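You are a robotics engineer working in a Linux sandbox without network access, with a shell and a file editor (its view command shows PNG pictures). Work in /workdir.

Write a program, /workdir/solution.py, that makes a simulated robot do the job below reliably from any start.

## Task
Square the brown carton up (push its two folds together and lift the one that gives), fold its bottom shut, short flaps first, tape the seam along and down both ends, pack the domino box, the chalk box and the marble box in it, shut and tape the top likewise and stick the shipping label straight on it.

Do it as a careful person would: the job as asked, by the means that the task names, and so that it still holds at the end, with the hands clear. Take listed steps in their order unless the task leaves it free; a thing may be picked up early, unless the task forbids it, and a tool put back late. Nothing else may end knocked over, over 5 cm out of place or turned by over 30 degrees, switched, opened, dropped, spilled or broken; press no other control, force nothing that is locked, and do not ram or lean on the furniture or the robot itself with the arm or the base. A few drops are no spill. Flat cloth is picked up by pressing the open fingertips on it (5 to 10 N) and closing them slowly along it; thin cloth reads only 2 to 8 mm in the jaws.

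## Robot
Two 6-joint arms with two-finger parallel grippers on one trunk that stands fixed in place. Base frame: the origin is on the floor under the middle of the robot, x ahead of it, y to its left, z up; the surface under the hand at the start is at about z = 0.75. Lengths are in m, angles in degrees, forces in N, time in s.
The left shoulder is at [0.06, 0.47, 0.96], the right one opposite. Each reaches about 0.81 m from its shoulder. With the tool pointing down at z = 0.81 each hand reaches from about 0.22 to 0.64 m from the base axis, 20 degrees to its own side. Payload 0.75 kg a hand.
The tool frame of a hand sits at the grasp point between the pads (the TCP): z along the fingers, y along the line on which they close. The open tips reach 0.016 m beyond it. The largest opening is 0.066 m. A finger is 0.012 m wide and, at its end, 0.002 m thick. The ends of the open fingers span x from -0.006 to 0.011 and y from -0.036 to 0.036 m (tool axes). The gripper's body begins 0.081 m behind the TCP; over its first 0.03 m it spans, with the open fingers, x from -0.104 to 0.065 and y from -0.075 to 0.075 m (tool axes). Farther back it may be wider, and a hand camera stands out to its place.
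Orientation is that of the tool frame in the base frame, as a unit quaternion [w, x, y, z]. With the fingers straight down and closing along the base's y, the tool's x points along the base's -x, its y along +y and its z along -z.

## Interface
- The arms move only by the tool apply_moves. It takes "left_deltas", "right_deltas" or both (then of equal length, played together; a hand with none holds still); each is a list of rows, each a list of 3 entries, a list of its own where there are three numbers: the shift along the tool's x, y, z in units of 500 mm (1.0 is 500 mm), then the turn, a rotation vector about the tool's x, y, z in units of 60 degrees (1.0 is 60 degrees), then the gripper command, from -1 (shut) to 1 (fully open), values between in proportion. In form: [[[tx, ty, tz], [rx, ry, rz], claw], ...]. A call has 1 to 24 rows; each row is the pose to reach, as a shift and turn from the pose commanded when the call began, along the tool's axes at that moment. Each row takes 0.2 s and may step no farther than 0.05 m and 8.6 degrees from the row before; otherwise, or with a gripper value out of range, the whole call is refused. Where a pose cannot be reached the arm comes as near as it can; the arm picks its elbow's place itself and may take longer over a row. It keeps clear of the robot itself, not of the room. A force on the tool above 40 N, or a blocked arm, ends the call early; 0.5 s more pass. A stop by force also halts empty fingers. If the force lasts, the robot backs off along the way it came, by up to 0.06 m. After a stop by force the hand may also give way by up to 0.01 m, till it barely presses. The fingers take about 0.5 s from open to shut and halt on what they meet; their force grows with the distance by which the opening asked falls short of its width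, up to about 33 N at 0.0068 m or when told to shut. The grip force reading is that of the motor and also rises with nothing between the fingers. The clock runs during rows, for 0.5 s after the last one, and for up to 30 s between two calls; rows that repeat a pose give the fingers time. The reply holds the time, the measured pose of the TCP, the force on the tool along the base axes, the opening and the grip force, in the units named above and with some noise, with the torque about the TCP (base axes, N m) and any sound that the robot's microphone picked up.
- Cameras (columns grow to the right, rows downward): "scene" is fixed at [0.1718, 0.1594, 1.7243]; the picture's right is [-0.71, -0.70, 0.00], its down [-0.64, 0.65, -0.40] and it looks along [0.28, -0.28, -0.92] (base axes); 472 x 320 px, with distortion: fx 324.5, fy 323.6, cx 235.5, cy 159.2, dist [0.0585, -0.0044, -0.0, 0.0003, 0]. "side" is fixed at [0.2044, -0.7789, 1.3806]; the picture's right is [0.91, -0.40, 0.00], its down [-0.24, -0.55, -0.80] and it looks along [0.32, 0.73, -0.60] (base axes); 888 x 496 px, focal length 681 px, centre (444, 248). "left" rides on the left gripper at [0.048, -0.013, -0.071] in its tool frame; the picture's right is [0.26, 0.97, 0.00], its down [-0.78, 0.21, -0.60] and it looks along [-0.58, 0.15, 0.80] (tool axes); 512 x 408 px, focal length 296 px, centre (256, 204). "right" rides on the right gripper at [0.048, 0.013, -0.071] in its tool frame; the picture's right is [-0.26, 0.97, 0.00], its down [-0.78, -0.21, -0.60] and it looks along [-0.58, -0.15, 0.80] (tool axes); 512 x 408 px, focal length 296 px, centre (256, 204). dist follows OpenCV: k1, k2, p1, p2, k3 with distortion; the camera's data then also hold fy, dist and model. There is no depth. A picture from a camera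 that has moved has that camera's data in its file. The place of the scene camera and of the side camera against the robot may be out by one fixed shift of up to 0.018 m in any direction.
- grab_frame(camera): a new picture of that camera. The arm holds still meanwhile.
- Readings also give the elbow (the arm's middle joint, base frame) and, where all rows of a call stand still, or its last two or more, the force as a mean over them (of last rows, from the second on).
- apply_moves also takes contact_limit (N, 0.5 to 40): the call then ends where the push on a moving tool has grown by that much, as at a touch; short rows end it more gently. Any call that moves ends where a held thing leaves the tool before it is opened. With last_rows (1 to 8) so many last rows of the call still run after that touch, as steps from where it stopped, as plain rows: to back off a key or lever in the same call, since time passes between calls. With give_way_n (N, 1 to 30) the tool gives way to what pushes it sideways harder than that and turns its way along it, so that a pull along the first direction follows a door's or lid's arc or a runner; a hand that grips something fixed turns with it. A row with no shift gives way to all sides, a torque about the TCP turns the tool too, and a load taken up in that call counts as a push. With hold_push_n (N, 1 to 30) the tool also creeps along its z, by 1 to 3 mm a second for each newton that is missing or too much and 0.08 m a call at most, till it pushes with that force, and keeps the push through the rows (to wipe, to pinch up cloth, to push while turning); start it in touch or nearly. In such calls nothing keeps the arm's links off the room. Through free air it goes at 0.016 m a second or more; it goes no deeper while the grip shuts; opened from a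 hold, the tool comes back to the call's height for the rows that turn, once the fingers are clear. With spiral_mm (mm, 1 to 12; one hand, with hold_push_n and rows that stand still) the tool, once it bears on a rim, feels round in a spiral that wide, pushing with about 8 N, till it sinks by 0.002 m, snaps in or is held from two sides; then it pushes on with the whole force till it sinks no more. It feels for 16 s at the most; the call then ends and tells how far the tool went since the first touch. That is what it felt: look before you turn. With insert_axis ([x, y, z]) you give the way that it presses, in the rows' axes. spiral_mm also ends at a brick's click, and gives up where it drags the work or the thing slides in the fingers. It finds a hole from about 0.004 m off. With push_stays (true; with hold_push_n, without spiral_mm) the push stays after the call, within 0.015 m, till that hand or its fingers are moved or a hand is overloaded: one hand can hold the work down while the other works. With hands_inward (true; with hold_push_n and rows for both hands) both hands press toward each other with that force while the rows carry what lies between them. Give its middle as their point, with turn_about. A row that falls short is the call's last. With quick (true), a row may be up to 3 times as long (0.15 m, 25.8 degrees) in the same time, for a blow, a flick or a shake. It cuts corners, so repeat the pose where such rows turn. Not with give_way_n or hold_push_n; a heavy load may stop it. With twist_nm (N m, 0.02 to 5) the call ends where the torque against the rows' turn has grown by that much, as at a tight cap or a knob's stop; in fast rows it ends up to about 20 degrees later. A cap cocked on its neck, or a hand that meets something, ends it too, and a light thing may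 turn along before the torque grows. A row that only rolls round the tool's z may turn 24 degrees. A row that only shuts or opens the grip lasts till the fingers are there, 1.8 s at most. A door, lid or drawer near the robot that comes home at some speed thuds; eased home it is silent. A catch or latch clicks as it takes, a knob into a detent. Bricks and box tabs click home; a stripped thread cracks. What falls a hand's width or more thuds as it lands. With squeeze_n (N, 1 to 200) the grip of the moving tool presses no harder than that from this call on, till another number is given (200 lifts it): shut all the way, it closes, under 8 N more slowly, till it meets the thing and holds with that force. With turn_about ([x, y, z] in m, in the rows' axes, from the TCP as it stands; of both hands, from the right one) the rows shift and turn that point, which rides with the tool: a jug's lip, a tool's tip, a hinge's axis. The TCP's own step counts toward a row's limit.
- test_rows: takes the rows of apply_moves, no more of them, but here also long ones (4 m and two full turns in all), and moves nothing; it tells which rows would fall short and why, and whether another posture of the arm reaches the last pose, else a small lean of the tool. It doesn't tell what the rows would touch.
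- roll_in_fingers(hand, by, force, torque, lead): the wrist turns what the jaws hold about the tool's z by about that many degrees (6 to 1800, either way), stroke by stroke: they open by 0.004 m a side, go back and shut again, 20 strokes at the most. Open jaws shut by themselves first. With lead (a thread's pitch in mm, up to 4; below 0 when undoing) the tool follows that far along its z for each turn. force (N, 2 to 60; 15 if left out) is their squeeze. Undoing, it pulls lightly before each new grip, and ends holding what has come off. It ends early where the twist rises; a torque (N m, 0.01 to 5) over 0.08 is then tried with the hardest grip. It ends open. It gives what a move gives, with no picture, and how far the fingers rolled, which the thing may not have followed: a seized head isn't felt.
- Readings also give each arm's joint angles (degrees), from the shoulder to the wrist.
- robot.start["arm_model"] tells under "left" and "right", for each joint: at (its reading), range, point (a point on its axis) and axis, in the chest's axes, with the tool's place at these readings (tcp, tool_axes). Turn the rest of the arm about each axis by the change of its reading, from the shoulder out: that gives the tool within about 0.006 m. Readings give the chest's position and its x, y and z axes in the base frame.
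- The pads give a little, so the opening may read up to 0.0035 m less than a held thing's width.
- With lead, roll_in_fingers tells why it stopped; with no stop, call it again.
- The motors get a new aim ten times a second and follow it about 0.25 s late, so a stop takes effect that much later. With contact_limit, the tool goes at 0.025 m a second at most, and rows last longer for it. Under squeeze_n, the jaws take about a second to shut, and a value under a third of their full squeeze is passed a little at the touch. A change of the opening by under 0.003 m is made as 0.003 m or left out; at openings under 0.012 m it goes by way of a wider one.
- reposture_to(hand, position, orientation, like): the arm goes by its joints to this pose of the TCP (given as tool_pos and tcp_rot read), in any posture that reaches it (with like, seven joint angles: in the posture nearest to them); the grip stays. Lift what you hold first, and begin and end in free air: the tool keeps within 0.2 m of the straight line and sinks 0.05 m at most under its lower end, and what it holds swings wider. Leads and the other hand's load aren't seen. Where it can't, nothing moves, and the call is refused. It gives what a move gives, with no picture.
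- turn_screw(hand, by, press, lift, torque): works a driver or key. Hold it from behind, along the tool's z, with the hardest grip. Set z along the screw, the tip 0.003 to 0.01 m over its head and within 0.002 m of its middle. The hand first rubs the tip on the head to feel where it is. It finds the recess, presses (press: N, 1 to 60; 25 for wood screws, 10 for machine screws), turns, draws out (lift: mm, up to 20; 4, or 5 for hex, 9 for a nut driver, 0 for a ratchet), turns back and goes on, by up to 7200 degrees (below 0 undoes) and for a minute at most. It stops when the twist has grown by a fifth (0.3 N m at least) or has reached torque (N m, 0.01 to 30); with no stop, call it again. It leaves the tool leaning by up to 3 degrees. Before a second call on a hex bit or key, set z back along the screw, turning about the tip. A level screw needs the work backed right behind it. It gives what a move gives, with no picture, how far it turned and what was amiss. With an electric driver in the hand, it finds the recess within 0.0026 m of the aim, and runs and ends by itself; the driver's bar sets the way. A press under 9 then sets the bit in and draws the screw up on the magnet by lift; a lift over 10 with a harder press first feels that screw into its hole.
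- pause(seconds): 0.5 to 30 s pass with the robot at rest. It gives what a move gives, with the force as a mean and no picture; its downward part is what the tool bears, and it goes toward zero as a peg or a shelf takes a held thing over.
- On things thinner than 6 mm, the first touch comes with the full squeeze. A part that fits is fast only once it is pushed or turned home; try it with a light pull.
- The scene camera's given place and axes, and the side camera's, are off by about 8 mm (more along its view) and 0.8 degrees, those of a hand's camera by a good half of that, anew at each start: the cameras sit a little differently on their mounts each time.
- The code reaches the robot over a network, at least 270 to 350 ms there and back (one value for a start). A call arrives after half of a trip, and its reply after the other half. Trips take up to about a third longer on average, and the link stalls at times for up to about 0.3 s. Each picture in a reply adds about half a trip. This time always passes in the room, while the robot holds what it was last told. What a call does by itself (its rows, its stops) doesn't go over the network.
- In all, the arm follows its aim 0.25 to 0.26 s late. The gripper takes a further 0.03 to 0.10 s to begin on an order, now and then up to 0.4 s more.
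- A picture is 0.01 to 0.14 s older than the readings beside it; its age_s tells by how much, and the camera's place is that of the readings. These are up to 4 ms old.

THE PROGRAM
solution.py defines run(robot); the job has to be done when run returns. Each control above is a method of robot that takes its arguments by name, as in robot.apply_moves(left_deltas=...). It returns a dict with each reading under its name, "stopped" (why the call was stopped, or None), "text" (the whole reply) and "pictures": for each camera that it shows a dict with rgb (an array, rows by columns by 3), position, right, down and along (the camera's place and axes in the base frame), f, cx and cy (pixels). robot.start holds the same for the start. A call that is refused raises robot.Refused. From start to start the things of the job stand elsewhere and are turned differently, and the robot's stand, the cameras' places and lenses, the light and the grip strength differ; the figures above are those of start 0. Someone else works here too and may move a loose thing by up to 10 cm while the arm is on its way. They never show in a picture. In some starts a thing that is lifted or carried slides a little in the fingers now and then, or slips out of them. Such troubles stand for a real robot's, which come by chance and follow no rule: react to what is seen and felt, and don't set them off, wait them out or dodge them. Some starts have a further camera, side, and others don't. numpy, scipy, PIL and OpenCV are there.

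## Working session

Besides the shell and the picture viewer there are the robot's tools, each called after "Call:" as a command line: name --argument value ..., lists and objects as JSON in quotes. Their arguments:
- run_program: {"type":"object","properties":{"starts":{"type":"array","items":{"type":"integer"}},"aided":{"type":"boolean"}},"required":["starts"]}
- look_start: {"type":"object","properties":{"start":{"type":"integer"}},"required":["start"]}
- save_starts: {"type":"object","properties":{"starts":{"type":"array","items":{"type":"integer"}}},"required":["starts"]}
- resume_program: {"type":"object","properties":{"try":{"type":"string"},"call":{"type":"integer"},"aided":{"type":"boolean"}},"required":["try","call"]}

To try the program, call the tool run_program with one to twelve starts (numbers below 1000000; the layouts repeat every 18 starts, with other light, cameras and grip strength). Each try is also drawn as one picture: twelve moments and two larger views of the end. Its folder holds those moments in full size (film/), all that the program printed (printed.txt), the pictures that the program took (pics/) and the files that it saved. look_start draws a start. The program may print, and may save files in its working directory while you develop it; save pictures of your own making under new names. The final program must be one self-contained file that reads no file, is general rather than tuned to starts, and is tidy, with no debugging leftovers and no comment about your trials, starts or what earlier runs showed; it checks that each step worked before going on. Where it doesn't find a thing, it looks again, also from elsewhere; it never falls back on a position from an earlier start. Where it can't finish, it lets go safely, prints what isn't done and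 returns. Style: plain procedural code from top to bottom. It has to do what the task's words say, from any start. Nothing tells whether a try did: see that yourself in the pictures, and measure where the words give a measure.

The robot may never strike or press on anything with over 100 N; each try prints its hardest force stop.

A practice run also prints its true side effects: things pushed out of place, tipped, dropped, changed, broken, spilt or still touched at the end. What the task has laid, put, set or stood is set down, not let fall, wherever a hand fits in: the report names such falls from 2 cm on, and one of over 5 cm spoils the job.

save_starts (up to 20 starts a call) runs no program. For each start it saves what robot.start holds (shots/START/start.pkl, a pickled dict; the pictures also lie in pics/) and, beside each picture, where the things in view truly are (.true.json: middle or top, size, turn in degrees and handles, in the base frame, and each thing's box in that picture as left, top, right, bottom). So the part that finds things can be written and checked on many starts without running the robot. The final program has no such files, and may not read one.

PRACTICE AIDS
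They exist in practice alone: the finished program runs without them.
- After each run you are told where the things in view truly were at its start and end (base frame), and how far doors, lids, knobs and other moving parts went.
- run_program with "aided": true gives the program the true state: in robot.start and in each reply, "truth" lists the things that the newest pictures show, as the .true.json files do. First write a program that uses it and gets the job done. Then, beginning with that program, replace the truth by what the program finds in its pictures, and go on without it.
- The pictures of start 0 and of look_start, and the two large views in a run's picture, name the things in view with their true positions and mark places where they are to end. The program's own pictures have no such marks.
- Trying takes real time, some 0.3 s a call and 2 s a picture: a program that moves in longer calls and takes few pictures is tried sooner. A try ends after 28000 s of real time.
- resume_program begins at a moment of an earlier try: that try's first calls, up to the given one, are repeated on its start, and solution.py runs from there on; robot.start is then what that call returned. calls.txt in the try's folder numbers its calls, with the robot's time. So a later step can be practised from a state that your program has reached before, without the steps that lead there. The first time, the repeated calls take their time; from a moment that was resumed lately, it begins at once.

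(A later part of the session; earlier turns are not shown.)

```bash
cd /workdir && cat src/d_vision.py src/e_things.py src/f_look.py
```

```text
# ---------------------------------------------------------------- fitting shapes to pictures

def line_edges(*corners, piece=0.02):
    """A chain of straight lines cut into short pieces: an array of (start, end)."""
    chains = [np.linspace(a, b, int(norm(np.subtract(b, a)) / piece + 0.7) + 1) for a, b in zip(corners, corners[1:])]
    return np.concatenate([np.stack([chain[:-1], chain[1:]], 1) for chain in chains])


def ring_edges(centre, radius, count, first=0, last=360):
    points = centre + radius * np.array([heading(a) for a in np.linspace(first, last, count + 1)])
    return np.stack([points[:-1], points[1:]], 1)


def block_edges(box):
    centre, R, half = box
    pieces = []
    for k in range(3):
        line = np.linspace(-half[k], half[k], int(half[k] * 100 + 0.63) + 1)[:, None] * R[:, k]
        for i, j in ((1, 1), (1, -1), (-1, 1), (-1, -1)):
            points = centre + line + i * half[k - 1] * R[:, k - 1] + j * half[k - 2] * R[:, k - 2]
            pieces.append(np.stack([points[:-1], points[1:]], 1))
    return np.concatenate(pieces)


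def shape_of(blocks):
    """A shape is an array of edge pieces with a list of the blocks that fill it."""
    return np.concatenate([block_edges(box) for box in blocks]), list(blocks)


def moved(shape, p, R):
    return p + shape[0] @ R.T, [(p + R @ centre, R @ axes, half) for centre, axes, half in shape[1]]


def hidden(eye, points, blocks):
    """Which points are hidden from the eye by the blocks."""
    out = np.zeros(len(points), bool)
    for centre, R, half in blocks:
        start, way = (eye - centre) @ R, (points - eye) @ R + 1e-9
        a, b = (0.0004 - half - start) / way, (half - 0.0004 - start) / way
        near, far = np.minimum(a, b).max(1), np.maximum(a, b).min(1)
        out |= (near < far) & (near < 1) & (far > 0)
    return out


def free_view(shot):
    """The pixels of a picture that show neither the hand's own fingers, nor the other arm, nor a load."""
    if 'free' not in shot:
        free = np.zeros(shot['rgb'].shape[:2], np.uint8)
        free[3:-3, 3:-3] = 1
        for points in shot['masks']:
            points = points[(points - shot['p']) @ shot['R'][:, 2] > 0.008]
            if len(points) > 2:
                hull = cv2.convexHull(np.clip(project(shot, points), -3000, 3000).astype(np.int32))
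                cv2.fillConvexPoly(free, hull, 0)
                cv2.polylines(free, [hull], True, 0, 16)
        shot['free'] = free
    return shot['free']


def slopes(shot, blur):
    """The colour steps across the picture's columns and rows, as relative changes."""
    level = np.log(shot['rgb'].astype(np.float32) + 25)
    level = cv2.GaussianBlur(level + 1.5 * (level - level.mean(2, keepdims=True)), (0, 0), blur)
    return [cv2.Sobel(level, cv2.CV_32F, *way, ksize=1) * 1.25 * (blur + 0.5) for way in ((1, 0), (0, 1))]


def sample(image, pixels):
    flat = pixels.reshape(-1, 2).astype(np.float32)
    padded = np.resize(flat, (len(flat) // 1000 + 1, 1000, 2))
    values = cv2.remap(image, padded, None, cv2.INTER_LINEAR).reshape(padded.size // 2, -1)
    return values[:len(flat)].reshape(pixels.shape[:-1] + values.shape[1:])


def edge_strength(shot, steps, ends, samples=4, most=1.0):
    """How clearly each piece with these ends (..., 2, 2) lies on an edge of the picture, and how much it counts."""
    along = ends[..., 1, :] - ends[..., 0, :]
    length = np.linalg.norm(along, axis=-1) + 1e-6
    pixels = ends[..., :1, :] + (np.arange(samples)[:, None] + 0.5) / samples * along[..., None, :]
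    right, down = (sample(image, pixels).mean(-2) for image in steps)
    step = np.linalg.norm(right * along[..., 1:] - down * along[..., :1], axis=-1) / length
    seen = sample(free_view(shot), pixels).min((-1, -2)) * np.minimum(length / 10, 1)
    return (np.log1p(np.minimum(step, most) / 0.03) - 0.7) * seen, seen


def in_sight(shot, shape, others=()):
    middle = shape[0].mean(1)
    return ~hidden(shot['p'], middle, [*shape[1], *others]) & ((middle - shot['p']) @ shot['R'][:, 2] > 0.03)


def best_shots(shots, shape, count):
    """The pictures that show most of a shape."""
    def shown(shot):
        ends = project(shot, shape[0][in_sight(shot, shape)])
        return (sample(free_view(shot), ends).min((1, 2)) * np.linalg.norm(ends[:, 1] - ends[:, 0], axis=1) ** 0.5).sum()
    return sorted(shots, key=shown, reverse=True)[:count] if len(shots) > count else shots


def distinct(found, keep, angle):
    """The best few places out of (score, x, y, yaw) that differ from each other."""
    best = []
    for _, x, y, yaw in sorted(found, reverse=True):
        if len(best) < keep and all(np.hypot(x - b[0], y - b[1]) > 0.025 or abs(wrap(yaw - b[2])) > angle for b in best):
            best.append((x, y, yaw))
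    return best


def edge_places(shots, model, guess, yaws, reach, keep, bare=0.0):
    """The likeliest places of a model within `reach` of a guess and with so much bare table round, going by its edges."""
    line = np.arange(-reach, reach + 0.001, 0.008)
    grid = np.stack(np.meshgrid(line, line, [0], indexing='ij'), -1).reshape(-1, 3)
    grid = grid[bare_round(guess[:3] + grid) >= bare] if bare else grid
    steps, found = [slopes(shot, 3.5) for shot in shots], []
    for yaw in yaws:
        shape, score = model(np.r_[guess[:3], yaw, guess[4:]]), np.zeros(len(grid))
        for shot, step in zip(shots, steps):
            seen = in_sight(shot, shape)
            pieces = shape[0][seen][::1 + seen.sum() // 90]
            if len(pieces):
                ends = project(shot, grid[:, None, None] + pieces).astype(np.float32)
                score += edge_strength(shot, step, ends, 1, 0.25)[0].sum(1) * seen.sum() / len(pieces)
        found += [(score[k], *(guess[:2] + grid[k, :2]), yaw) for k in np.argsort(-score)[:12]]
    return [np.r_[x, y, guess[2], yaw, guess[4:]] for x, y, yaw in distinct(found, keep, 14)]


def coloured(shot, hue):
    """How well each pixel agrees with a hue in degrees, or with white for None."""
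    tone, depth, light = np.moveaxis(cv2.cvtColor(shot['rgb'].astype(np.float32) / 255, cv2.COLOR_RGB2HSV), 2, 0)
    if hue is None:
        return ramp(depth, 0.22, 0.12) * ramp(light, 0.55, 0.7)
    width = 20 if abs(wrap(hue - 20)) < 30 else 32
    return ramp(np.abs(wrap(tone - hue)), width, width / 2) * ramp(depth, 0.12, 0.22) * ramp(light, 0.1, 0.2)


CELL = 0.004
CELLS = np.stack(np.meshgrid(np.arange(0.1, 0.9, CELL), np.arange(-0.85, 0.65, CELL), indexing='ij'), -1)


def bare_round(points):
    """How far the table is bare, or covered by the carton alone, round each point."""
    cells = np.clip(np.round((points[..., :2] - CELLS[0, 0]) / CELL).astype(int), 0, np.array(CELLS.shape[:2]) - 1)
    return S['bare'][cells[..., 0], cells[..., 1]]


def colour_map(shots, hue, z):
    """How well each cell of the level z agrees with a hue, mostly by the pictures that show it steeply and near."""
    points = np.dstack([CELLS, np.full(CELLS.shape[:2], z)])
    total, count = np.zeros(CELLS.shape[:2]), np.full(CELLS.shape[:2], 0.15)
    for shot in shots:
        pixels = project(shot, points)
        sight = points - shot['p']
        seen = sample(free_view(shot), pixels)[..., 0] * (sight @ shot['R'][:, 2] > 0.03)
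        seen = seen * sight[..., 2] ** 2 / (sight ** 2).sum(-1) ** 2
        total, count = total + seen * sample(coloured(shot, hue), pixels)[..., 0], count + seen
    return total / count


def colour_places(shots, hue, z, patches, yaws, keep):
    """The likeliest (x, y, yaw) of a thing whose top at the level z has patches (x, y, length, width) of a hue."""
    picture_of, found = colour_map(shots, hue, z), []
    line = np.arange(-55, 56) * CELL
    around = np.stack(np.meshgrid(line, line, indexing='ij'), -1)
    for yaw in yaws:
        local = around @ about_z(yaw)[:2, :2]
        outside = np.array([(np.abs(local - patch[:2]) - np.divide(patch[2:], 2)).max(-1) for patch in patches])
        inner, rim = outside.min(0) < 0, (outside.min(0) > 0.014) & (outside[0] < 0.034)
        score = cv2.filter2D(picture_of, -1, inner / inner.sum() - 2.5 * rim / rim.sum(), borderType=cv2.BORDER_CONSTANT)
        peaks = (score > 0.12) & (score == cv2.dilate(score, np.ones((9, 9), np.uint8)))
        found += [(value, *cell, yaw) for value, cell in zip(score[peaks], CELLS[peaks])]
    return distinct(found, keep, 180)


def refine(shots, model, guess, steps, others=(), blurs=(3, 1.6, 1.2, 0.9)):
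    """Adjust the parameters of a model that have a step, till its edges lie on the pictures' edges.

    Gives the parameters, the edges' mean strength and their total strength."""
    x, steps = np.array(guess, float), np.diag(steps)[np.nonzero(steps)]
    random, size = np.random.default_rng(0), len(steps)
    for blur in blurs:
        shape, offsets, tables, weights, rates = model(x), np.arange(-15, 16) * blur * 0.4, [], [], []
        changed = np.array([model(x + step)[0].mean(1) for step in steps])
        for shot in shots:
            seen = in_sight(shot, shape, others)
            ends = project(shot, shape[0][seen])
            normal = (ends[:, 1] - ends[:, 0])[:, ::-1] * [1, -1]
            normal /= np.linalg.norm(normal, axis=1)[:, None] + 1e-9
            table, weight = edge_strength(shot, slopes(shot, blur), ends[:, None] + offsets[:, None, None] * normal[:, None, None])
            rate_of = ((project(shot, changed[:, seen]) - project(shot, shape[0][seen].mean(1))) * normal).sum(-1)
            used = weight[:, 15] > 0
            tables, weights, rates = tables + [table[used]], weights + [weight[used, 15]], rates + [rate_of[:, used]]
        table, rates, kept = np.vstack(tables), np.hstack(rates) / (blur * 0.4), np.zeros((1, size))
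        for spread in (blur + 1.5) * 0.82 ** np.arange(20):
            moves = (random.uniform(size=(160, size)) < 3 / size) * random.normal(0, spread, (160, size))
            trials = np.vstack([kept, kept[random.integers(len(kept), size=160)] + moves])
            at = np.clip(15 + trials @ rates, 0, 29.999)
            row, low = np.arange(len(table)), at.astype(int)
            total = (table[row, low] * (1 + low - at) + table[row, low + 1] * (at - low)).sum(1)
            order = np.argsort(0.02 * (trials ** 2).sum(1) - total)
            kept = trials[order[:2 + int(4 * spread)]]
        x = x + kept[0] @ steps
    return x, float(total[order[0]] / max(np.hstack(weights).sum(), 12)), float(total[order[0]])


# ---------------------------------------------------------------- the things of the job

BOARD = 0.006       # the thickness of the boards that things lie on
WOOD = 32           # the hue of the table and of card
ITEMS = {'domino box': (0.14, 0.05, 0.034), 'chalk box': (0.09, 0.054, 0.028), 'marble box': (0.055, 0.055, 0.045)}
LABEL = np.array([0.057, 0.038, 0.075])         # half its length, half its width, its height on the feeder
ROLL, ROLLER, HANDLE = np.array([[0, 0, 0.029], [0.104, -0.06, 0.029], [-0.127, -0.0255, 0.029]])      # on the lying gun


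def rectangle(x0, x1, y0, y1, z):
    return line_edges((x0, y0, z), (x1, y0, z), (x1, y1, z), (x0, y1, z), (x0, y0, z))


SHAPES = {name: shape_of([block(Z * size[2] / 2, size)]) for name, size in ITEMS.items()}
SHAPES['label'] = (np.concatenate([rectangle(-LABEL[0], LABEL[0], -LABEL[1], LABEL[1], LABEL[2]),
                                   rectangle(-0.024, 0.082, -0.057, 0.057, 0.073)[::2]]
                                  + [line_edges((x, y * 0.039, 0.074), (x, y * 0.049, 0.074))
                                     for x in (-0.0325, -0.025) for y in (1, -1)]),
                   [block([0.03, 0, 0.0365], [0.106, 0.116, 0.073]), block([-0.028, 0, 0.072], [0.058, 0.076, 0.002])])
SHAPES['gun'] = (np.concatenate([block_edges(block(HANDLE, [0.13, 0.0215, 0.027])), ring_edges(ROLL + Z * 0.023, 0.0545, 24),
                                 ring_edges(ROLL + Z * 0.023, 0.038, 20), ring_edges(ROLLER + Z * 0.023, 0.013, 8)]),
                 [block(HANDLE, [0.13, 0.0215, 0.027]), block(ROLLER - Z * 0.004, [0.026, 0.026, 0.05])]
                 + [block(ROLL - Z * 0.004, [0.1, 0.042, 0.05], about_z(a)) for a in (0, 45, 90, 135)])
SHAPES['stand'] = shape_of([block(about_y(30) @ [0.002, 0, 0.1535], [0.004, 0.425, 0.307], about_y(30))])
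TOPS = {        # hue, height, patches of that hue, the turn after which these look alike, and after which the thing does
    'domino box': (124, 0.034, [(0, 0, 0.14, 0.05)], 180, 180),
    'chalk box': (214, 0.028, [(0, 0, 0.09, 0.054)], 180, 180),
    'marble box': (272, 0.045, [(0, 0, 0.055, 0.055)], 90, 90),
    'label': (None, LABEL[2], [(0, 0, 0.114, 0.076)], 180, 360),
    'gun': (0, 0.047, [(0, 0, 0.068, 0.068), (*HANDLE[:2], 0.13, 0.024)], 360, 360)}

# A thing's place is (x, y, z, yaw). The carton's goes on: pitch, roll, the angle between its walls, and the
# angles of its flaps (near, far, left, right; upper end first), counted inward from straight.
YAW, PITCH, TILT, SHEAR, NEAR, FAR, LEFT, RIGHT = range(3, 11)
LONG, WIDE, HIGH, FLAP, CARD = 0.11, 0.075, 0.0505, 0.075, 0.0035        # the first three are halves


def carton_axes(x):
    return about_z(x[YAW]) @ about_y(x[PITCH]) @ turn(X * x[TILT])


def carton_blocks(x):
    """Four walls and eight flaps about the carton's middle, with x along the long walls and z along the folds."""
    side = heading(180 - x[SHEAR])
    out = np.cross(side, Z)
    walls, flaps = [], []
    for end in (1, -1):
        for middle, normal, half, high in ((-X * LONG, -out, WIDE, HIGH - CARD), (X * LONG, out, WIDE, HIGH - CARD),
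                                           (side * WIDE, Y, LONG, HIGH), (-side * WIDE, -Y, LONG, HIGH)):
            middle, along, angle = middle + normal * CARD / 2, np.cross(Z, normal), x[NEAR + len(flaps)]
            way = end * Z * cosd(angle) - normal * sind(angle)
            flaps.append(block(middle + end * Z * high + way * FLAP / 2, [CARD, 2 * half - 0.003, FLAP],
                               np.column_stack([np.cross(along, way), along, way])))
            walls.append(block(middle, [CARD, 2 * half, 2 * high], np.column_stack([normal, along, Z])))
    return walls[:4] + flaps


def model_of(name):
    """The function that gives a thing's shape from its place."""
    if name == 'carton':
        return lambda x: moved(shape_of(carton_blocks(x)), x[:3], carton_axes(x))
    return lambda x: moved(SHAPES[name], x[:3], about_z(x[YAW]))


def shape_at(name):
    return model_of(name)(S['things'][name])


def others_than(name):
    return [box for other in S['things'] if other != name for box in shape_at(other)[1]]


def best_fit(name, shots, guesses, steps):
    """The fit with most edge strength from several guesses: place, mean strength, total strength."""
    model, others = model_of(name), others_than(name)
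    fits = [refine(best_shots(shots, model(guess), 6), model, guess, steps, others, (3, 1.6)) for guess in guesses]
    if not fits:
        return None, 0, 0
    x = max(fits, key=lambda fit: fit[1] * fit[2])[0]
    return refine(best_shots(shots, model(x), 6), model, x, steps, others, (1.6, 1.2, 0.9))


def locate(name, shots):
    """Find a box, the label or the gun in pictures. True, with its place noted, if it is there."""
    hue, top, patches, alike, same = TOPS[name]
    z = S['things'][name][2] if name in S['things'] else S['table'] + BOARD
    model, guesses = model_of(name), []
    for x, y, yaw in colour_places(shots, hue, z + top, patches, range(0, alike, 10), 3):
        for guess in np.array([[x, y, z, yaw + more] for more in range(0, same, alike)]):
            guesses += edge_places(best_shots(shots, model(guess), 4), model, guess, guess[YAW] + np.arange(-24, 25, 4), 0.008, 2)
    x, strength, total = best_fit(name, shots, guesses, [0.001, 0.001, 0.0005, 0.8])
    if strength > 1.9 and total > 30:
        S['things'][name] = x
        return True
    return False


# ---------------------------------------------------------------- looking

def look(hand, points, far=0.3, lean=30, side=None):
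    """A picture of points from about `far`, `lean` degrees from straight above them, if given toward `side`."""
    other, boxes, middle = body(OTHER[hand], joints(OTHER[hand])), room(), points.mean(0)
    mount_p, mount_R = S[hand]['mount']
    options = []
    for slant in range(0, 81, 16):
        for azimuth in range(0, 360 if slant else 1, 30):
            way = heading(azimuth) * sind(slant) + Z * cosd(slant)
            sight = np.linspace(middle + way * 0.1, middle + way * far, 8)
            price = ((slant - lean) / 30) ** 2 + (0 if side is None else 2 * (1 - heading(azimuth) @ side))
            price += 3 * (apart((sight, np.zeros(8)), other) < 0.05) + 3 * (clearance((sight, 0), boxes) < 0.01)
            for roll, scale in product(range(0, 360, 30), (1, 0.8)):
                view = dict(S[hand]['view'], p=middle + way * far * scale, R=axes_zy(-way, heading(roll)) @ turn(X * -9))
                target = (*placed(view['p'], view['R'] @ mount_R.T, mount_p), 1.0)
                q = inverse(hand, *target[:2], near=S[hand]['aim'], margin=8)
                if q is not None and apart(body(hand, q, 1.0), other) > 0.05:
                    missed = 1 - sample(view['free'], project(view, points)).mean()
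                    options.append((price + 6 * missed + 2 * (1 - scale) + 0.1 * effort(q, S[hand]['aim']), target))
    _, way = choose(hand, options, lambda target: [target], boxes, 0.04)
    travel(hand, way[0], 1.0)
    return still_picture(hand)


def points_of(name):
    return shape_at(name)[0][:, 0]


def still_picture(hand):
    """A picture once the arm has come to rest."""
    call('pause', seconds=0.5)
    return picture(hand)


def nearer_hand(points):
    return 'left' if points[:, 1].mean() > -0.05 else 'right'


def find(name):
    """Look for a box, the label or the gun: first where it was last seen, then all over the table."""
    side = 1 - 2 * (name == 'gun')
    places = [points_of(name)] if name in S['things'] else []
    places += [np.array([[x, sign * y, S['table'] + 0.04]]) for sign in (side, -side)
               for x, y in ((0.45, 0.35), (0.45, 0.1), (0.3, 0.3), (0.45, 0.6), (0.6, 0.3))]
    shots = []
    for points in places:
        shots.append(look(nearer_hand(points), points, 0.33, 10))
        if locate(name, shots):
            shots.append(look(nearer_hand(points_of(name)), points_of(name), 0.28, 20))
            if locate(name, shots[-2:]):
                return
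    raise Failed(f'the {name} was not found')


def find_large(name, shots, guess, yaws, steps, bare=0.0):
    """Find the flat carton or the stand by their edges, with more pictures if need be."""
    model = model_of(name)
    for hand in (*HANDS, None):
        places = edge_places(best_shots(shots, model(guess), 5), model, guess, yaws, 0.18, 5, bare)
        x, strength, total = best_fit(name, shots, places, steps)
        if strength > 0.8 and total > 150:
            S['things'][name] = x
            return
        if hand:
            shots = shots + [look(hand, model(guess)[0][::4, 0], 0.4)]
    raise Failed(f'the {name} was not found')


def survey():
    """Calibrate the arms and find all things of the job, and the bare part of the table."""
    shots = calibrate()
    S['table'] += float(np.median([S['things'][name][2] - BOARD - S['table'] for name in TOPS if locate(name, shots)] or [0]))
    bare = cv2.morphologyEx((colour_map(shots, WOOD, S['table']) > 0.4).astype(np.uint8), cv2.MORPH_CLOSE, np.ones((3, 3)))
    S['bare'] = cv2.distanceTransform(bare, cv2.DIST_L2, 3) * CELL
    find_large('stand', shots, np.array([0.7, -0.15, S['table'], 0]), (-8, 0, 8), [0.001, 0.001, 0, 0.4])
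    find_large('carton', shots, np.r_[0.42, -0.18, S['table'] + 0.006, 90, 0, 90, 2, np.zeros(8)], range(48, 136, 6),
               [0.001, 0.001, 0, 0.3] + [0] * 11, 0.085)
    for name in TOPS:
        if name not in S['things']:
            find(name)


def flap_angle(shots, x, k, angles):
    """The angle at which one flap of the carton agrees best with the pictures; in doubt the expected one."""
    steps, scores = [slopes(shot, 1.6) for shot in shots], []
    for angle in angles:
        blocks = moved((np.zeros(3), carton_blocks(np.r_[x[:k], angle, x[k + 1:]])), x[:3], carton_axes(x))[1]
        shape = block_edges(blocks[k - NEAR + 4]), blocks
        found = [edge_strength(shot, step, project(shot, shape[0][in_sight(shot, shape)])) for shot, step in zip(shots, steps)]
        scores.append(sum((strength - 0.6 * seen).sum() for strength, seen in found))
    return angles[int(np.argmax(scores - 14 * ramp(np.abs(angles - x[k]), 3, 24)))]


def see_carton(hands=HANDS, flaps=(), shear=False, guesses=()):
    """Look at the carton and correct its place, the angles of the given flaps and, if asked, that of its walls."""
    model, x = model_of('carton'), S['things']['carton']
    points = points_of('carton')[::6]
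    steps = np.r_[0.001, 0.001, 0.0004, 0.4, 0, 0, 0.6 * shear, [1.0 * (k in flaps) for k in range(NEAR, NEAR + 8)]]
    shots = [look(hand, points, 0.4, 32, unit([-0.3, -SIDE[hand], 0])) for hand in hands]
    for side in (-X, None, None):
        places = [x, *guesses] + edge_places(shots, model, x, x[YAW] + np.arange(-18, 19, 6), 0.12, 3)
        found = best_fit('carton', shots, places, steps)[0]
        for k in flaps:
            found[k] = flap_angle(shots, found, k, np.arange(-72, 112, 3))
        found, strength, total = refine(shots, model, found, steps, others_than('carton'), (1.6, 1.2, 0.9))
        if strength > 0.9 and total > 100:
            S['things']['carton'] = found
            return shots
        shots.append(look(hands[len(shots) % len(hands)], points, 0.42, 10 * len(shots), side))
    raise Failed('the carton was not seen where it should be')


def still_there(name, hands):
    """Check from where the hands are that a thing has not moved, and correct its place. If it has, find it anew."""
    x, model, shots = S['things'][name], model_of(name), [still_picture(hand) for hand in hands]
    steps = np.r_[0.001, 0.001, 0, 0.4, np.zeros(len(x) - 4)]
    found, strength, _ = best_fit(name, shots, [x], steps)
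    rival = best_fit(name, shots, edge_places(shots, model, x, x[YAW] + np.arange(-12, 13, 6), 0.1, 3), steps)[1]
    near = norm(found[:2] - x[:2]) < 0.008 and abs(found[YAW] - x[YAW]) < 5
    if near and strength > max(0.9 if name == 'carton' else 1.6, 0.85 * rival):
        S['things'][name] = found
        return True
    if name == 'carton':
        see_carton()
    else:
        find(name)
    return False


def approach(hand, options, poses_of):
    """Take a hand to the first pose of the option that suits its arm best; the earlier ones are preferred."""
    option, way = choose(hand, [(0.15 * k, option) for k, option in enumerate(options)], poses_of, room('carton'))
    travel(hand, way[0], poses_of(option)[0][2])
    return option


def reach_for(name, hand, options, poses_of):
    """Take a hand to the first pose of the best (cost, option) pair that `options` gives, with the thing in its place."""
    for _ in range(4):
        option, way = choose(hand, options(), poses_of, room(name))
        make_room(hand, way)
        travel(hand, way[0], poses_of(option)[0][2])
        if still_there(name, [hand]):
            break
    return option
```

```bash
cd /workdir && cat src/g_square.py src/h_turn.py src/i_fold.py
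```

```text
# ---------------------------------------------------------------- squaring the carton up

CORNER = {'left': np.array([-0.003, 0, TIP]), 'right': np.array([0.008, 0, TIP])}      # the tips' edges that face each other


def work_spot():
    """Where the carton is worked on: clear of the robot's base, and on the table in front of the stand."""
    return np.array([max(0.395, S['things']['stand'][0] - 0.335), -0.16, S['table']])


def lying(foot, yaw, angle):
    """The place of the carton that lies on the long wall whose middle is at `foot`."""
    middle = foot - heading(yaw) * WIDE * cosd(angle) + Z * (CARD + WIDE * sind(angle))
    return np.r_[middle, yaw, 0, 90, angle, np.zeros(8)]


def foot_of(x):
    return np.r_[(x[:3] + heading(x[YAW]) * WIDE * cosd(x[SHEAR]))[:2], S['table']]


def on_fold(hand, foot, yaw, angle, grasp, out=0.0, up=0.0, force=0.0):
    """A hand's pose on its fold of the lying carton. The left one presses along the table, the right one toward it.

    At first the left tip stands on the table and meets the lower layer, while the right one leans over the upper layer."""
    u, (aside, lean, slant, spin) = heading(yaw), grasp
    foot = foot - np.cross(u, Z) * aside
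    if hand == 'left':
        lean += (47 - lean) * ramp(angle, 45, 84)
        R = turn(u * -slant * ramp(angle, 84, 45)) @ axes_zx(-Z * cosd(lean) - u * sind(lean), u) @ about_z(spin * ramp(angle, 70, 35))
        point = foot + u * (LONG + out + 0.002 * ramp(angle, 40, 70)) + Z * (0.01 * sind(lean) + 0.003 * ramp(angle, 24, 34) + up)
        return (*placed(point, R, CORNER[hand]), -1.0, -u * force - Z * 4 * ramp(angle, 30, 20) * (up == 0))
    part, wall = ramp(angle, 30, 70), Z * sind(angle) - u * cosd(angle)
    lean = 8 + 20 * part
    point = foot - u * (LONG + out + 0.009 * part) + wall * 2 * WIDE + Z * (0.001 * part - 0.001 + up)
    push = force * unit(u * LONG - wall * WIDE) - wall * force * ramp(angle, 60, 82) * ramp(angle, 160, 100)
    return (*placed(point, axes_zx(-u * sind(lean) - Z * cosd(lean), u), CORNER[hand]), claw(0.03), push)


def opening(x, angle, plan, **how):
    """Both hands' poses while the carton opens and is steered to the plan's goal, where it lies across the table."""
    goal, grasp = plan
    part = ramp(angle, max(x[SHEAR], 30), 80)
    yaw = x[YAW] + part * (90 - x[YAW])
    fold = (1 - part) * (foot_of(x) + heading(x[YAW]) * (LONG + 0.005)) + part * (goal + Y * LONG)
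    return {hand: on_fold(hand, fold - heading(yaw) * LONG, yaw, angle, grasp, **how) for hand in HANDS}


def ready(x, plan, up):
    """Both hands' poses beside the folds."""
    return dict(left=opening(x, x[SHEAR], plan, up=up)['left'], right=opening(x, x[SHEAR], plan, up=up, out=0.011)['right'])


def plan_opening(x):
    """Where to take the carton and how to set the left hand on it; and the arms' first joint angles."""
    boxes, best = room('carton', 'table'), (np.inf, None, None)
    grasps = list(product((0, 0.025, -0.025), (6, 15, 22), (0, 12, 24, 36), (0, 30, -30, 60, -60)))
    goals = [np.array([work_spot()[0] + far, (x[1] + work_spot()[1]) / 2 + aside, S['table']])
             for far in (0.025, -0.005) for aside in (0, 0.025, -0.025, 0.05, -0.05)]
    for goal in goals:
        bent = model_of('carton')(lying(goal, 90, 135))[0].mean(1)
        crowded = 6 * ramp(clearance((bent, 0), boxes), 0.03, -0.01) ** 2 + 8 * norm(goal - goals[0])
        for grasp in grasps:
            price, plan = crowded + np.abs(np.subtract(grasp, [0, 15, 0, 0])) @ [16, 0.03, 0.02, 0.012], (goal, grasp)
            if price < best[0]:
                poses = [ready(x, plan, up) for up in (0.07, 0)]
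                poses += [opening(x, angle, plan) for angle in (30, 45, 60, 72, 84)]
                rated = {'left': rate('left', [both['left'] for both in poses], boxes, 0.012),
                         'right': rate('right', [both['right'] for both in poses + [opening(x, 135, plan)]], boxes, 0.012)}
                best = min(best, (price + rated['left'][0] + rated['right'][0], plan, rated), key=lambda entry: entry[0])
    check(best[1], 'the hands cannot get at the folds of the carton')
    return best[1], {hand: way[0] for hand, (_, way) in best[2].items()}


def overbend(foot, yaw, grasp, start, goal):
    """Bend the walls on past square with the right hand and hold them there, so that they stay square."""
    def bent(angle, force=7.5, **how):
        return dict(right=on_fold('right', foot, yaw, angle, grasp, force=force, **how))

    sweep(bent, start, goal, 4, hold=1)
    call('pause', seconds=8)
    sweep(lambda a: bent(a, 6 * ramp(a, goal - 45, goal), up=0.012 * ramp(a, goal - 10, goal - 40),
                         out=0.012 * ramp(a, goal - 25, goal - 55)), goal, 72, 5)
    shift('right', Z * 0.05)


def open_carton():
    """Push the folds together and lift the right one. False if it stays flat."""
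    for _ in range(3):
        x = S['things']['carton']
        plan, first = plan_opening(x)
        for hand in HANDS:
            travel(hand, first[hand], ready(x, plan, 0)[hand][2])
        if still_there('carton', HANDS):
            break
    x = S['things']['carton']
    move(**ready(x, plan, 0.012), step=0.02)
    move(**ready(x, plan, 0), step=0.003, hold=1)

    def holds(angle):
        """Whether the tips are as far apart as the folds at this angle."""
        left, right = (pose(hand)[0] + pose(hand)[1] @ CORNER[hand] for hand in HANDS)
        return abs(norm(left - right) - 2 * norm(X * LONG + heading(angle) * WIDE)) < 0.007

    first = x[SHEAR]
    for angle, force in ((first, 1), (first, 9), (7, 14), (8, 21), (16, 20), (28, 15)):
        move(**opening(x, max(angle, first), plan, force=force), step=0.003, hold=1)
        if force > 1 and not holds(max(angle, first)):
            move(**opening(x, first, plan, force=5), step=0.008)
            move(**opening(x, first, plan, out=0.008, up=0.005), step=0.006)
            move(**ready(x, plan, 0.07))
            return False
    sweep(lambda angle: opening(x, angle, plan, force=14 - 8 * ramp(angle, 35, 80)), max(28, first), 84, 3, hold=1)
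    S['things']['carton'] = lying(plan[0], 90, 90)
    shift('left', Y * 0.012 + Z * 0.02, step=0.008)
    shift('left', Y * 0.07 + Z * 0.17)
    overbend(plan[0], 90, plan[1], 84, 135)
    return True


def square_up():
    for _ in range(4):
        open_carton()
        x = S['things']['carton']
        see_carton(shear=True, guesses=[lying(foot_of(x), x[YAW], angle) for angle in (2, 20, 40, 60, 76, 104)])
        x = S['things']['carton']
        if x[SHEAR] > 60:
            return
        S['things']['carton'] = lying(foot_of(x), x[YAW], x[SHEAR] if x[SHEAR] > 8 else 2)
    raise Failed('the carton does not come square')


# ---------------------------------------------------------------- turning the carton

WORK_YAW = -22      # the heading of the seam at the work spot
PIVOT = np.array([0.055, 0, -0.035])        # where the hands squeeze the carton to tumble it, in its axes


def upright(closed):
    """The place of the carton at the work spot, with an open end up and the other one open or closed."""
    height = HIGH + (0.002 if closed else FLAP)
    return np.r_[work_spot() + Z * height, WORK_YAW, 0, 0, 90, np.zeros(4), np.full(4, 90 * closed)]


def carton_points(x):
    """Points on the carton's edges, in its own axes."""
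    return shape_of(carton_blocks(x))[0][:, 0]


def carrying(x, goal, axes, lift):
    """The carton's middle and axes on a low way to the goal, where it has the given axes."""
    points, spin = carton_points(x), turn_of(axes @ carton_axes(x).T)
    parts = np.linspace(0, 1, int(max(norm(spin) / 6.5, norm(goal[:2] - x[:2]) / (0.008 + lift / 3))) + 2)[1:]
    way = []
    for part, up in [(0, 0.3), (0, 0.65), *((f, 1) for f in (0, *parts)), (1, 0.65), (1, 0.35), (1, 0.15), (1, -0.03)]:
        R = turn(spin * part) @ carton_axes(x)
        way.append((np.r_[x[:2] + part * (goal[:2] - x[:2]), S['table'] + up * lift - (points @ R[2]).min()], R))
    return way


def carry_carton(goal, lift):
    """Pinch a flap of the carton's working end and stand the carton at the goal. False if it was lost on the way."""
    def pinch(k, side, sense):
        centre, R, _ = carton_blocks(S['things']['carton'])[4 + k - NEAR]
        return centre + R[:, 2] * (FLAP / 2 - 0.018), axes_zy(R[:, 1] * sind(side) - R[:, 2] * cosd(side), R[:, 0] * sense)

    def poses_of(option, every=4):
        x, (p, R) = S['things']['carton'], pinch(*option[1:4])
        at, axes = x[:3] + carton_axes(x) @ p, carton_axes(x) @ R
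        axes = axes_zy(axes[:, 2] - Z * option[4], axes[:, 1])
        way = carrying(x, goal, about_z(goal[YAW] + option[0]), lift)
        held = [(c + K @ p, K @ R, -1.0) for c, K in way[::-every][::-1]]
        return [backed((at, axes), 0.06), (at, axes, claw(0.04)), *held, backed(held[-1], 0.05)]

    def options():
        x, found = S['things']['carton'], []
        points, blocks = carton_points(x), carton_blocks(x)
        for half in (0, 180):
            way = carrying(x, goal, about_z(goal[YAW] + half), lift)
            crowded = 6 * ramp(min(clearance((c + points @ K.T, 0), room('carton', 'table')) for c, K in way), 0.03, -0.01) ** 2
            for k, side, sense, dip in product(range(NEAR if lift else LEFT, RIGHT + 1), (0, 25, -25), (1, -1), (0, 0.14)):
                p, R = pinch(k, side, sense)
                free = clearance((p + gripper_points(0.04) @ R.T, 0), blocks[:4 + k - NEAR] + blocks[5 + k - NEAR:])
                if free > 0.008 and (carton_axes(x) @ p)[2] > 0.04 and x[k] < 50:
                    found.append((crowded + len(way) / 20 + dip, (half, k, side, sense, dip)))
        return found

    poses = poses_of(reach_for('carton', 'right', options, poses_of), 1)
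    move(right=poses[0])
    move(right=poses[1], step=0.015, hold=1)
    set_grip('right', -1, hold=4, squeeze_n=200)
    held = 0.001 < gap('right') < 0.008 and carry('right', poses[2:-1])
    set_grip('right', claw(0.03))
    move(right=backed(aim('right'), 0.05))
    return held


def stands_at(goal):
    x = S['things']['carton']
    return abs(x[PITCH]) + abs(x[TILT]) < 1 and norm(x[:2] - goal[:2]) < 0.015 and abs(x[YAW] - goal[YAW]) < 7


def stand_carton(goal, lift=0.035):
    """Stand the carton at the goal with its working end up. Without a lift it slides there."""
    for _ in range(4):
        if stands_at(goal):
            return
        before = S['things']['carton']
        held = carry_carton(goal, lift)
        S['things']['carton'] = np.r_[goal[:SHEAR], before[SHEAR:]]
        see_carton(flaps=(NEAR, FAR, LEFT, RIGHT), shear=True, guesses=[] if held else [before])
    check(stands_at(goal), 'the carton does not stand where it is to be worked on')


def stand_on_flaps():
    """Stand the squared carton at the work spot with the end up that faced the robot: its bottom."""
    x = S['things']['carton']
    S['things']['carton'] = np.r_[x[:3], x[YAW] - 180, 0, 90, 180 - x[SHEAR], np.zeros(8)]
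    stand_carton(upright(False))


def tumbling(x, part, lift):
    """The place of the carton that stood upside down at x, while it tumbles on to its far end."""
    place = np.r_[x[:3], x[YAW] * (1 - part), 90 * part - 180, x[TILT:]]
    pivot = (1 - part) * (x[:3] + carton_axes(x) @ PIVOT) + part * (work_spot() + [0.075, 0.03, 0])
    place[:2] = (pivot - carton_axes(place) @ PIVOT)[:2]
    place[2] = S['table'] + lift - (carton_points(x) @ carton_axes(place)[2]).min()
    return place


def squeezing(x, out=0.0, force=9.0):
    """Both hands on the long walls of the carton at x: the open left one turns with it, the shut right one is its pivot."""
    w, pivot = heading(x[YAW] + 90), x[:3] + carton_axes(x) @ PIVOT
    axes = dict(left=carton_axes(x) @ axes_zx(-Y, Z), right=axes_zx(w * cosd(8) - Z * sind(8), -Z))
    return {hand: (*placed(pivot - SIDE[hand] * w * (WIDE + CARD + out), axes[hand], (0.002, 0, TIP + 0.001)),
                   -SIDE[hand], SIDE[hand] * w * force) for hand in HANDS}


def tumble():
    """Squeeze the carton between the hands and lay it on its far end."""
    def beside(part, up):
        return {hand: shifted(target, Z * up) for hand, target in squeezing(tumbling(x, part, 0), 0.03).items()}

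    x = S['things']['carton']
    for hand in HANDS:
        approach(hand, [hand], lambda hand: [beside(0, 0.05)[hand]] + [squeezing(tumbling(x, f, 0.02))[hand] for f in (0, 0.3, 0.6, 1)])
    move(**squeezing(x, 0.02, 0))
    move(**squeezing(x, 0, 0), step=0.006)
    move(**squeezing(x), step=0.0006, hold=1)
    follow(**{hand: between(aim(hand), squeezing(tumbling(x, 0, 0.02))[hand], 4) for hand in HANDS})
    sweep(lambda part: squeezing(tumbling(x, part, 0.02)), 0, 1, 0.055)
    S['things']['carton'] = tumbling(x, 1, 0)
    move(**squeezing(tumbling(x, 1, -0.002)), step=0.005, hold=1)
    move(**squeezing(tumbling(x, 1, -0.002), 0.003, 0), step=0.001)
    move(**beside(1, 0))
    move(**beside(1, 0.06))


def turn_over(goal):
    """Turn the carton with its shut bottom over and stand it at the goal."""
    x = S['things']['carton']
    S['things']['carton'] = np.r_[x[:3], x[YAW], -180, 0, 180 - x[SHEAR], np.zeros(4), np.full(4, 90)]
    for _ in range(3):
        before = S['things']['carton']
        tumble()
        see_carton(guesses=[before])
        if S['things']['carton'][PITCH] > -135:
            return stand_carton(goal)
    raise Failed('the carton does not turn over')


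# ---------------------------------------------------------------- folding the flaps

FLANK = np.array([0.0075, 0, TIP])      # the lower edge of the fingertips of a leaning hand


def seam():
    """The upright carton's middle, the way along its seam toward the robot, and the way across it to the left."""
    x = S['things']['carton']
    return x[:3], -heading(x[YAW]), heading(x[YAW] + 90)


def outward(k):
    return heading(S['things']['carton'][YAW] + (180, 0, 90, -90)[k - NEAR])


def on_flap(k, angle, far, off=0.002):
    """The point `far` from the fold of a flap that stands at `angle`, and `off` outside its middle plane."""
    out = outward(k)
    hinge = seam()[0] + (out * (WIDE + CARD / 2) + Z * HIGH if k >= LEFT else out * (LONG + CARD / 2) + Z * (HIGH - CARD))
    return hinge + (Z * cosd(angle) - out * sind(angle)) * far + (out * cosd(angle) + Z * sind(angle)) * off


def leaning(near, left):
    """The direction of fingers whose hand leans by these angles toward the carton's near end and to its left."""
    _, t, w = seam()
    return unit(-t * np.tan(np.radians(near)) - w * np.tan(np.radians(left)) - Z)


def note_flaps(**angles):
    for k, name in enumerate(('near', 'far', 'left', 'right'), NEAR):
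        S['things']['carton'][k] = angles.get(name, S['things']['carton'][k])


def on_short_flaps(angle, left=0):
    """The shut left hand on the near flap, and the far finger of the open right hand on the far flap."""
    _, t, w = seam()
    push = {k: -(outward(k) * cosd(angle) + Z * sind(angle)) * 3 * ramp(angle, 0, 30) for k in (NEAR, FAR)}
    near = placed(on_flap(NEAR, angle, 0.056 - 0.016 * ramp(angle, 50, 100)) + w * 0.018, axes_zx(leaning(46, left), -Z), FLANK)
    far = placed(on_flap(FAR, angle, 0.056) + w * 0.018, axes_zy(leaning(-8 - 12 * ramp(angle, 20, 90), -15), t), (0.0025, -0.033, TIP))
    return dict(left=(*near, -1.0, push[NEAR]), right=(*far, 1.0, push[FAR]))


def astride(near, left, up, force=0.0):
    """The open right hand with the tip of its near finger at this place over the middle of the carton's top."""
    middle, t, w = seam()
    point = middle + t * near + w * left + Z * (HIGH + up)
    return (*placed(point, axes_zy(leaning(-20, -15), t), (0.0025, 0.034, TIP)), 1.0, -Z * force)


def on_edge(k, angle, near, azimuth, lean, force):
    """A shut hand that bears down on the edge of a long flap with the flank of its fingers, from that flap's side.

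    The fingers do not slip there, whereas the carton would slide away from a push on the flap's face."""
    t = seam()[1]
    R = axes_zx(-(outward(k) * cosd(azimuth) + t * sind(azimuth)) * sind(lean) - Z * cosd(lean), -Z)
    return (*placed(on_flap(k, angle, FLAP) + t * near, R, FLANK + [0.0066, 0, -0.022]), -1.0, force)


def on_long_flap(k, angle, azimuth):
    """The left hand folding the left flap, or the right hand folding the right one till its tips are on the left one."""
    force = -np.interp(angle, (-25, 0), (2.5, 5)) * (Z + outward(k) * 0.3 * ramp(angle, 70, 45))
    if k == LEFT:
        return on_edge(k, angle, 0.087, azimuth, 90 - 14 * ramp(angle, 45, 70), force)
    return on_edge(k, angle, -0.045, azimuth, 90 - 33 * ramp(angle, 30, 78), force - Z * 3 * ramp(angle, 72, 84))


def pressing(near, left, R, width=0.0):
    """A hand with these axes that presses on the carton's top at this place from its middle."""
    middle, t, w = seam()
    return (*placed(middle + t * near + w * left + Z * (HIGH + 0.002), R, FLANK), claw(width), -Z * 12)


def from_left(azimuths, leans):
    """Axes of the left hand leaning to the left, and turned by an azimuth toward the carton's near end."""
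    _, t, w = seam()
    return [axes_zx(-(w * cosd(a) + t * sind(a)) * sind(lean) - Z * cosd(lean), -Z) for a, lean in product(azimuths, leans)]


def check_bearing(hand):
    """A hand that presses on the carton sinks far if it has missed it, and stays high if something is in the way."""
    check(abs(pose(hand)[0][2] - aim(hand)[0][2]) < 0.008, f'the {hand} hand does not bear on the carton as it should')


def set_on(hand, target):
    """Lower a hand from above on to what it is to press, and press."""
    move(**{hand: shifted(target, Z * 0.008)}, step=0.02)
    move(**{hand: target[:3]}, step=0.004)
    move(**{hand: target}, hold=2)
    check_bearing(hand)


def press(hand, targets):
    """Bring a hand over the target that suits it best and press there."""
    set_on(hand, approach(hand, targets, lambda target: [shifted(target, Z * 0.045), target]))


def lift_off(hand, by=Z * 0.045):
    """Ease a hand's push and take it away."""
    follow(**{hand: between(aim(hand), shifted(aim(hand), Z * 0.012), 4) + between(shifted(aim(hand), Z * 0.012), shifted(aim(hand), by), 4)})


def fold_short_flaps():
    """Fold both short flaps in, and keep them down with the right hand."""
    first = min(-15, *S['things']['carton'][NEAR:LEFT] - 12)
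    approach('right', [0], lambda _: [shifted(on_short_flaps(first)['right'], Z * 0.04), astride(0.047, 0.01, 0)])
    left = approach('left', (0, 12, 24), lambda left: [shifted(on_short_flaps(first, left)['left'], Z * 0.05 + seam()[1] * 0.02),
                                                       on_short_flaps(50, left)['left'], on_short_flaps(100, left)['left']])
    move(**on_short_flaps(first, left), step=0.02)
    sweep(lambda angle: on_short_flaps(angle, left), first, 100, 4.5, hold=1)
    move(right=astride(0.03, 0.014, 0.0025, 3), step=0.005)
    move(right=astride(0.047, 0.01, -0.0145, 5.5), step=0.005, hold=1)
    note_flaps(near=90, far=90)
    shift('left', Z * 0.09 + seam()[1] * 0.07)


def fold_long_flap(hand, k, azimuths, goal):
    """Set a hand on a long flap and fold it to an angle. Gives the function for that hand's further poses."""
    first = S['things']['carton'][k]
    azimuth = approach(hand, azimuths, lambda azimuth: [shifted(on_long_flap(k, first, azimuth), Z * 0.04)]
                       + [on_long_flap(k, angle, azimuth) for angle in (first, 45, 70, 85)])

    def poses_at(angle):
        return {hand: on_long_flap(k, angle, azimuth)}

    set_on(hand, poses_at(first)[hand])
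    sweep(poses_at, first, goal, 4, hold=1)
    check_bearing(hand)
    return poses_at


def hold_seam():
    """Press on both long flaps with the left hand, near the carton's near end."""
    press('left', [pressing(0.068, 0, R, 0.036 / abs(R[:, 1] @ seam()[2])) for R in from_left((55, 70, 42), (45, 35, 55))])


def fold_long_flaps():
    """Fold the left flap and then the right one over the short ones. The hands take turns in holding them down."""
    w = seam()[2]
    poses_at = fold_long_flap('left', LEFT, (33, 20, 8), 42)
    move(right=astride(0.045, 0.002, 0.01), step=0.006)
    move(right=astride(0.03, -0.004, 0.06), step=0.012)
    move(right=astride(0, -0.02, 0.12))
    sweep(poses_at, 42, 86, 4, hold=1)
    note_flaps(left=90)
    press('right', [pressing(-0.055, 0.035, axes_zy(leaning(-6, left), w)) for left in (0, -8)])
    lift_off('left')
    press('left', [pressing(0.045, 0.03, R) for R in from_left((25, 12, 38), (48, 40))])
    lift_off('right')
    fold_long_flap('right', RIGHT, (0, -15, 15), 84)
    note_flaps(right=90)
    lift_off('left')
    hold_seam()
    lift_off('right')
```

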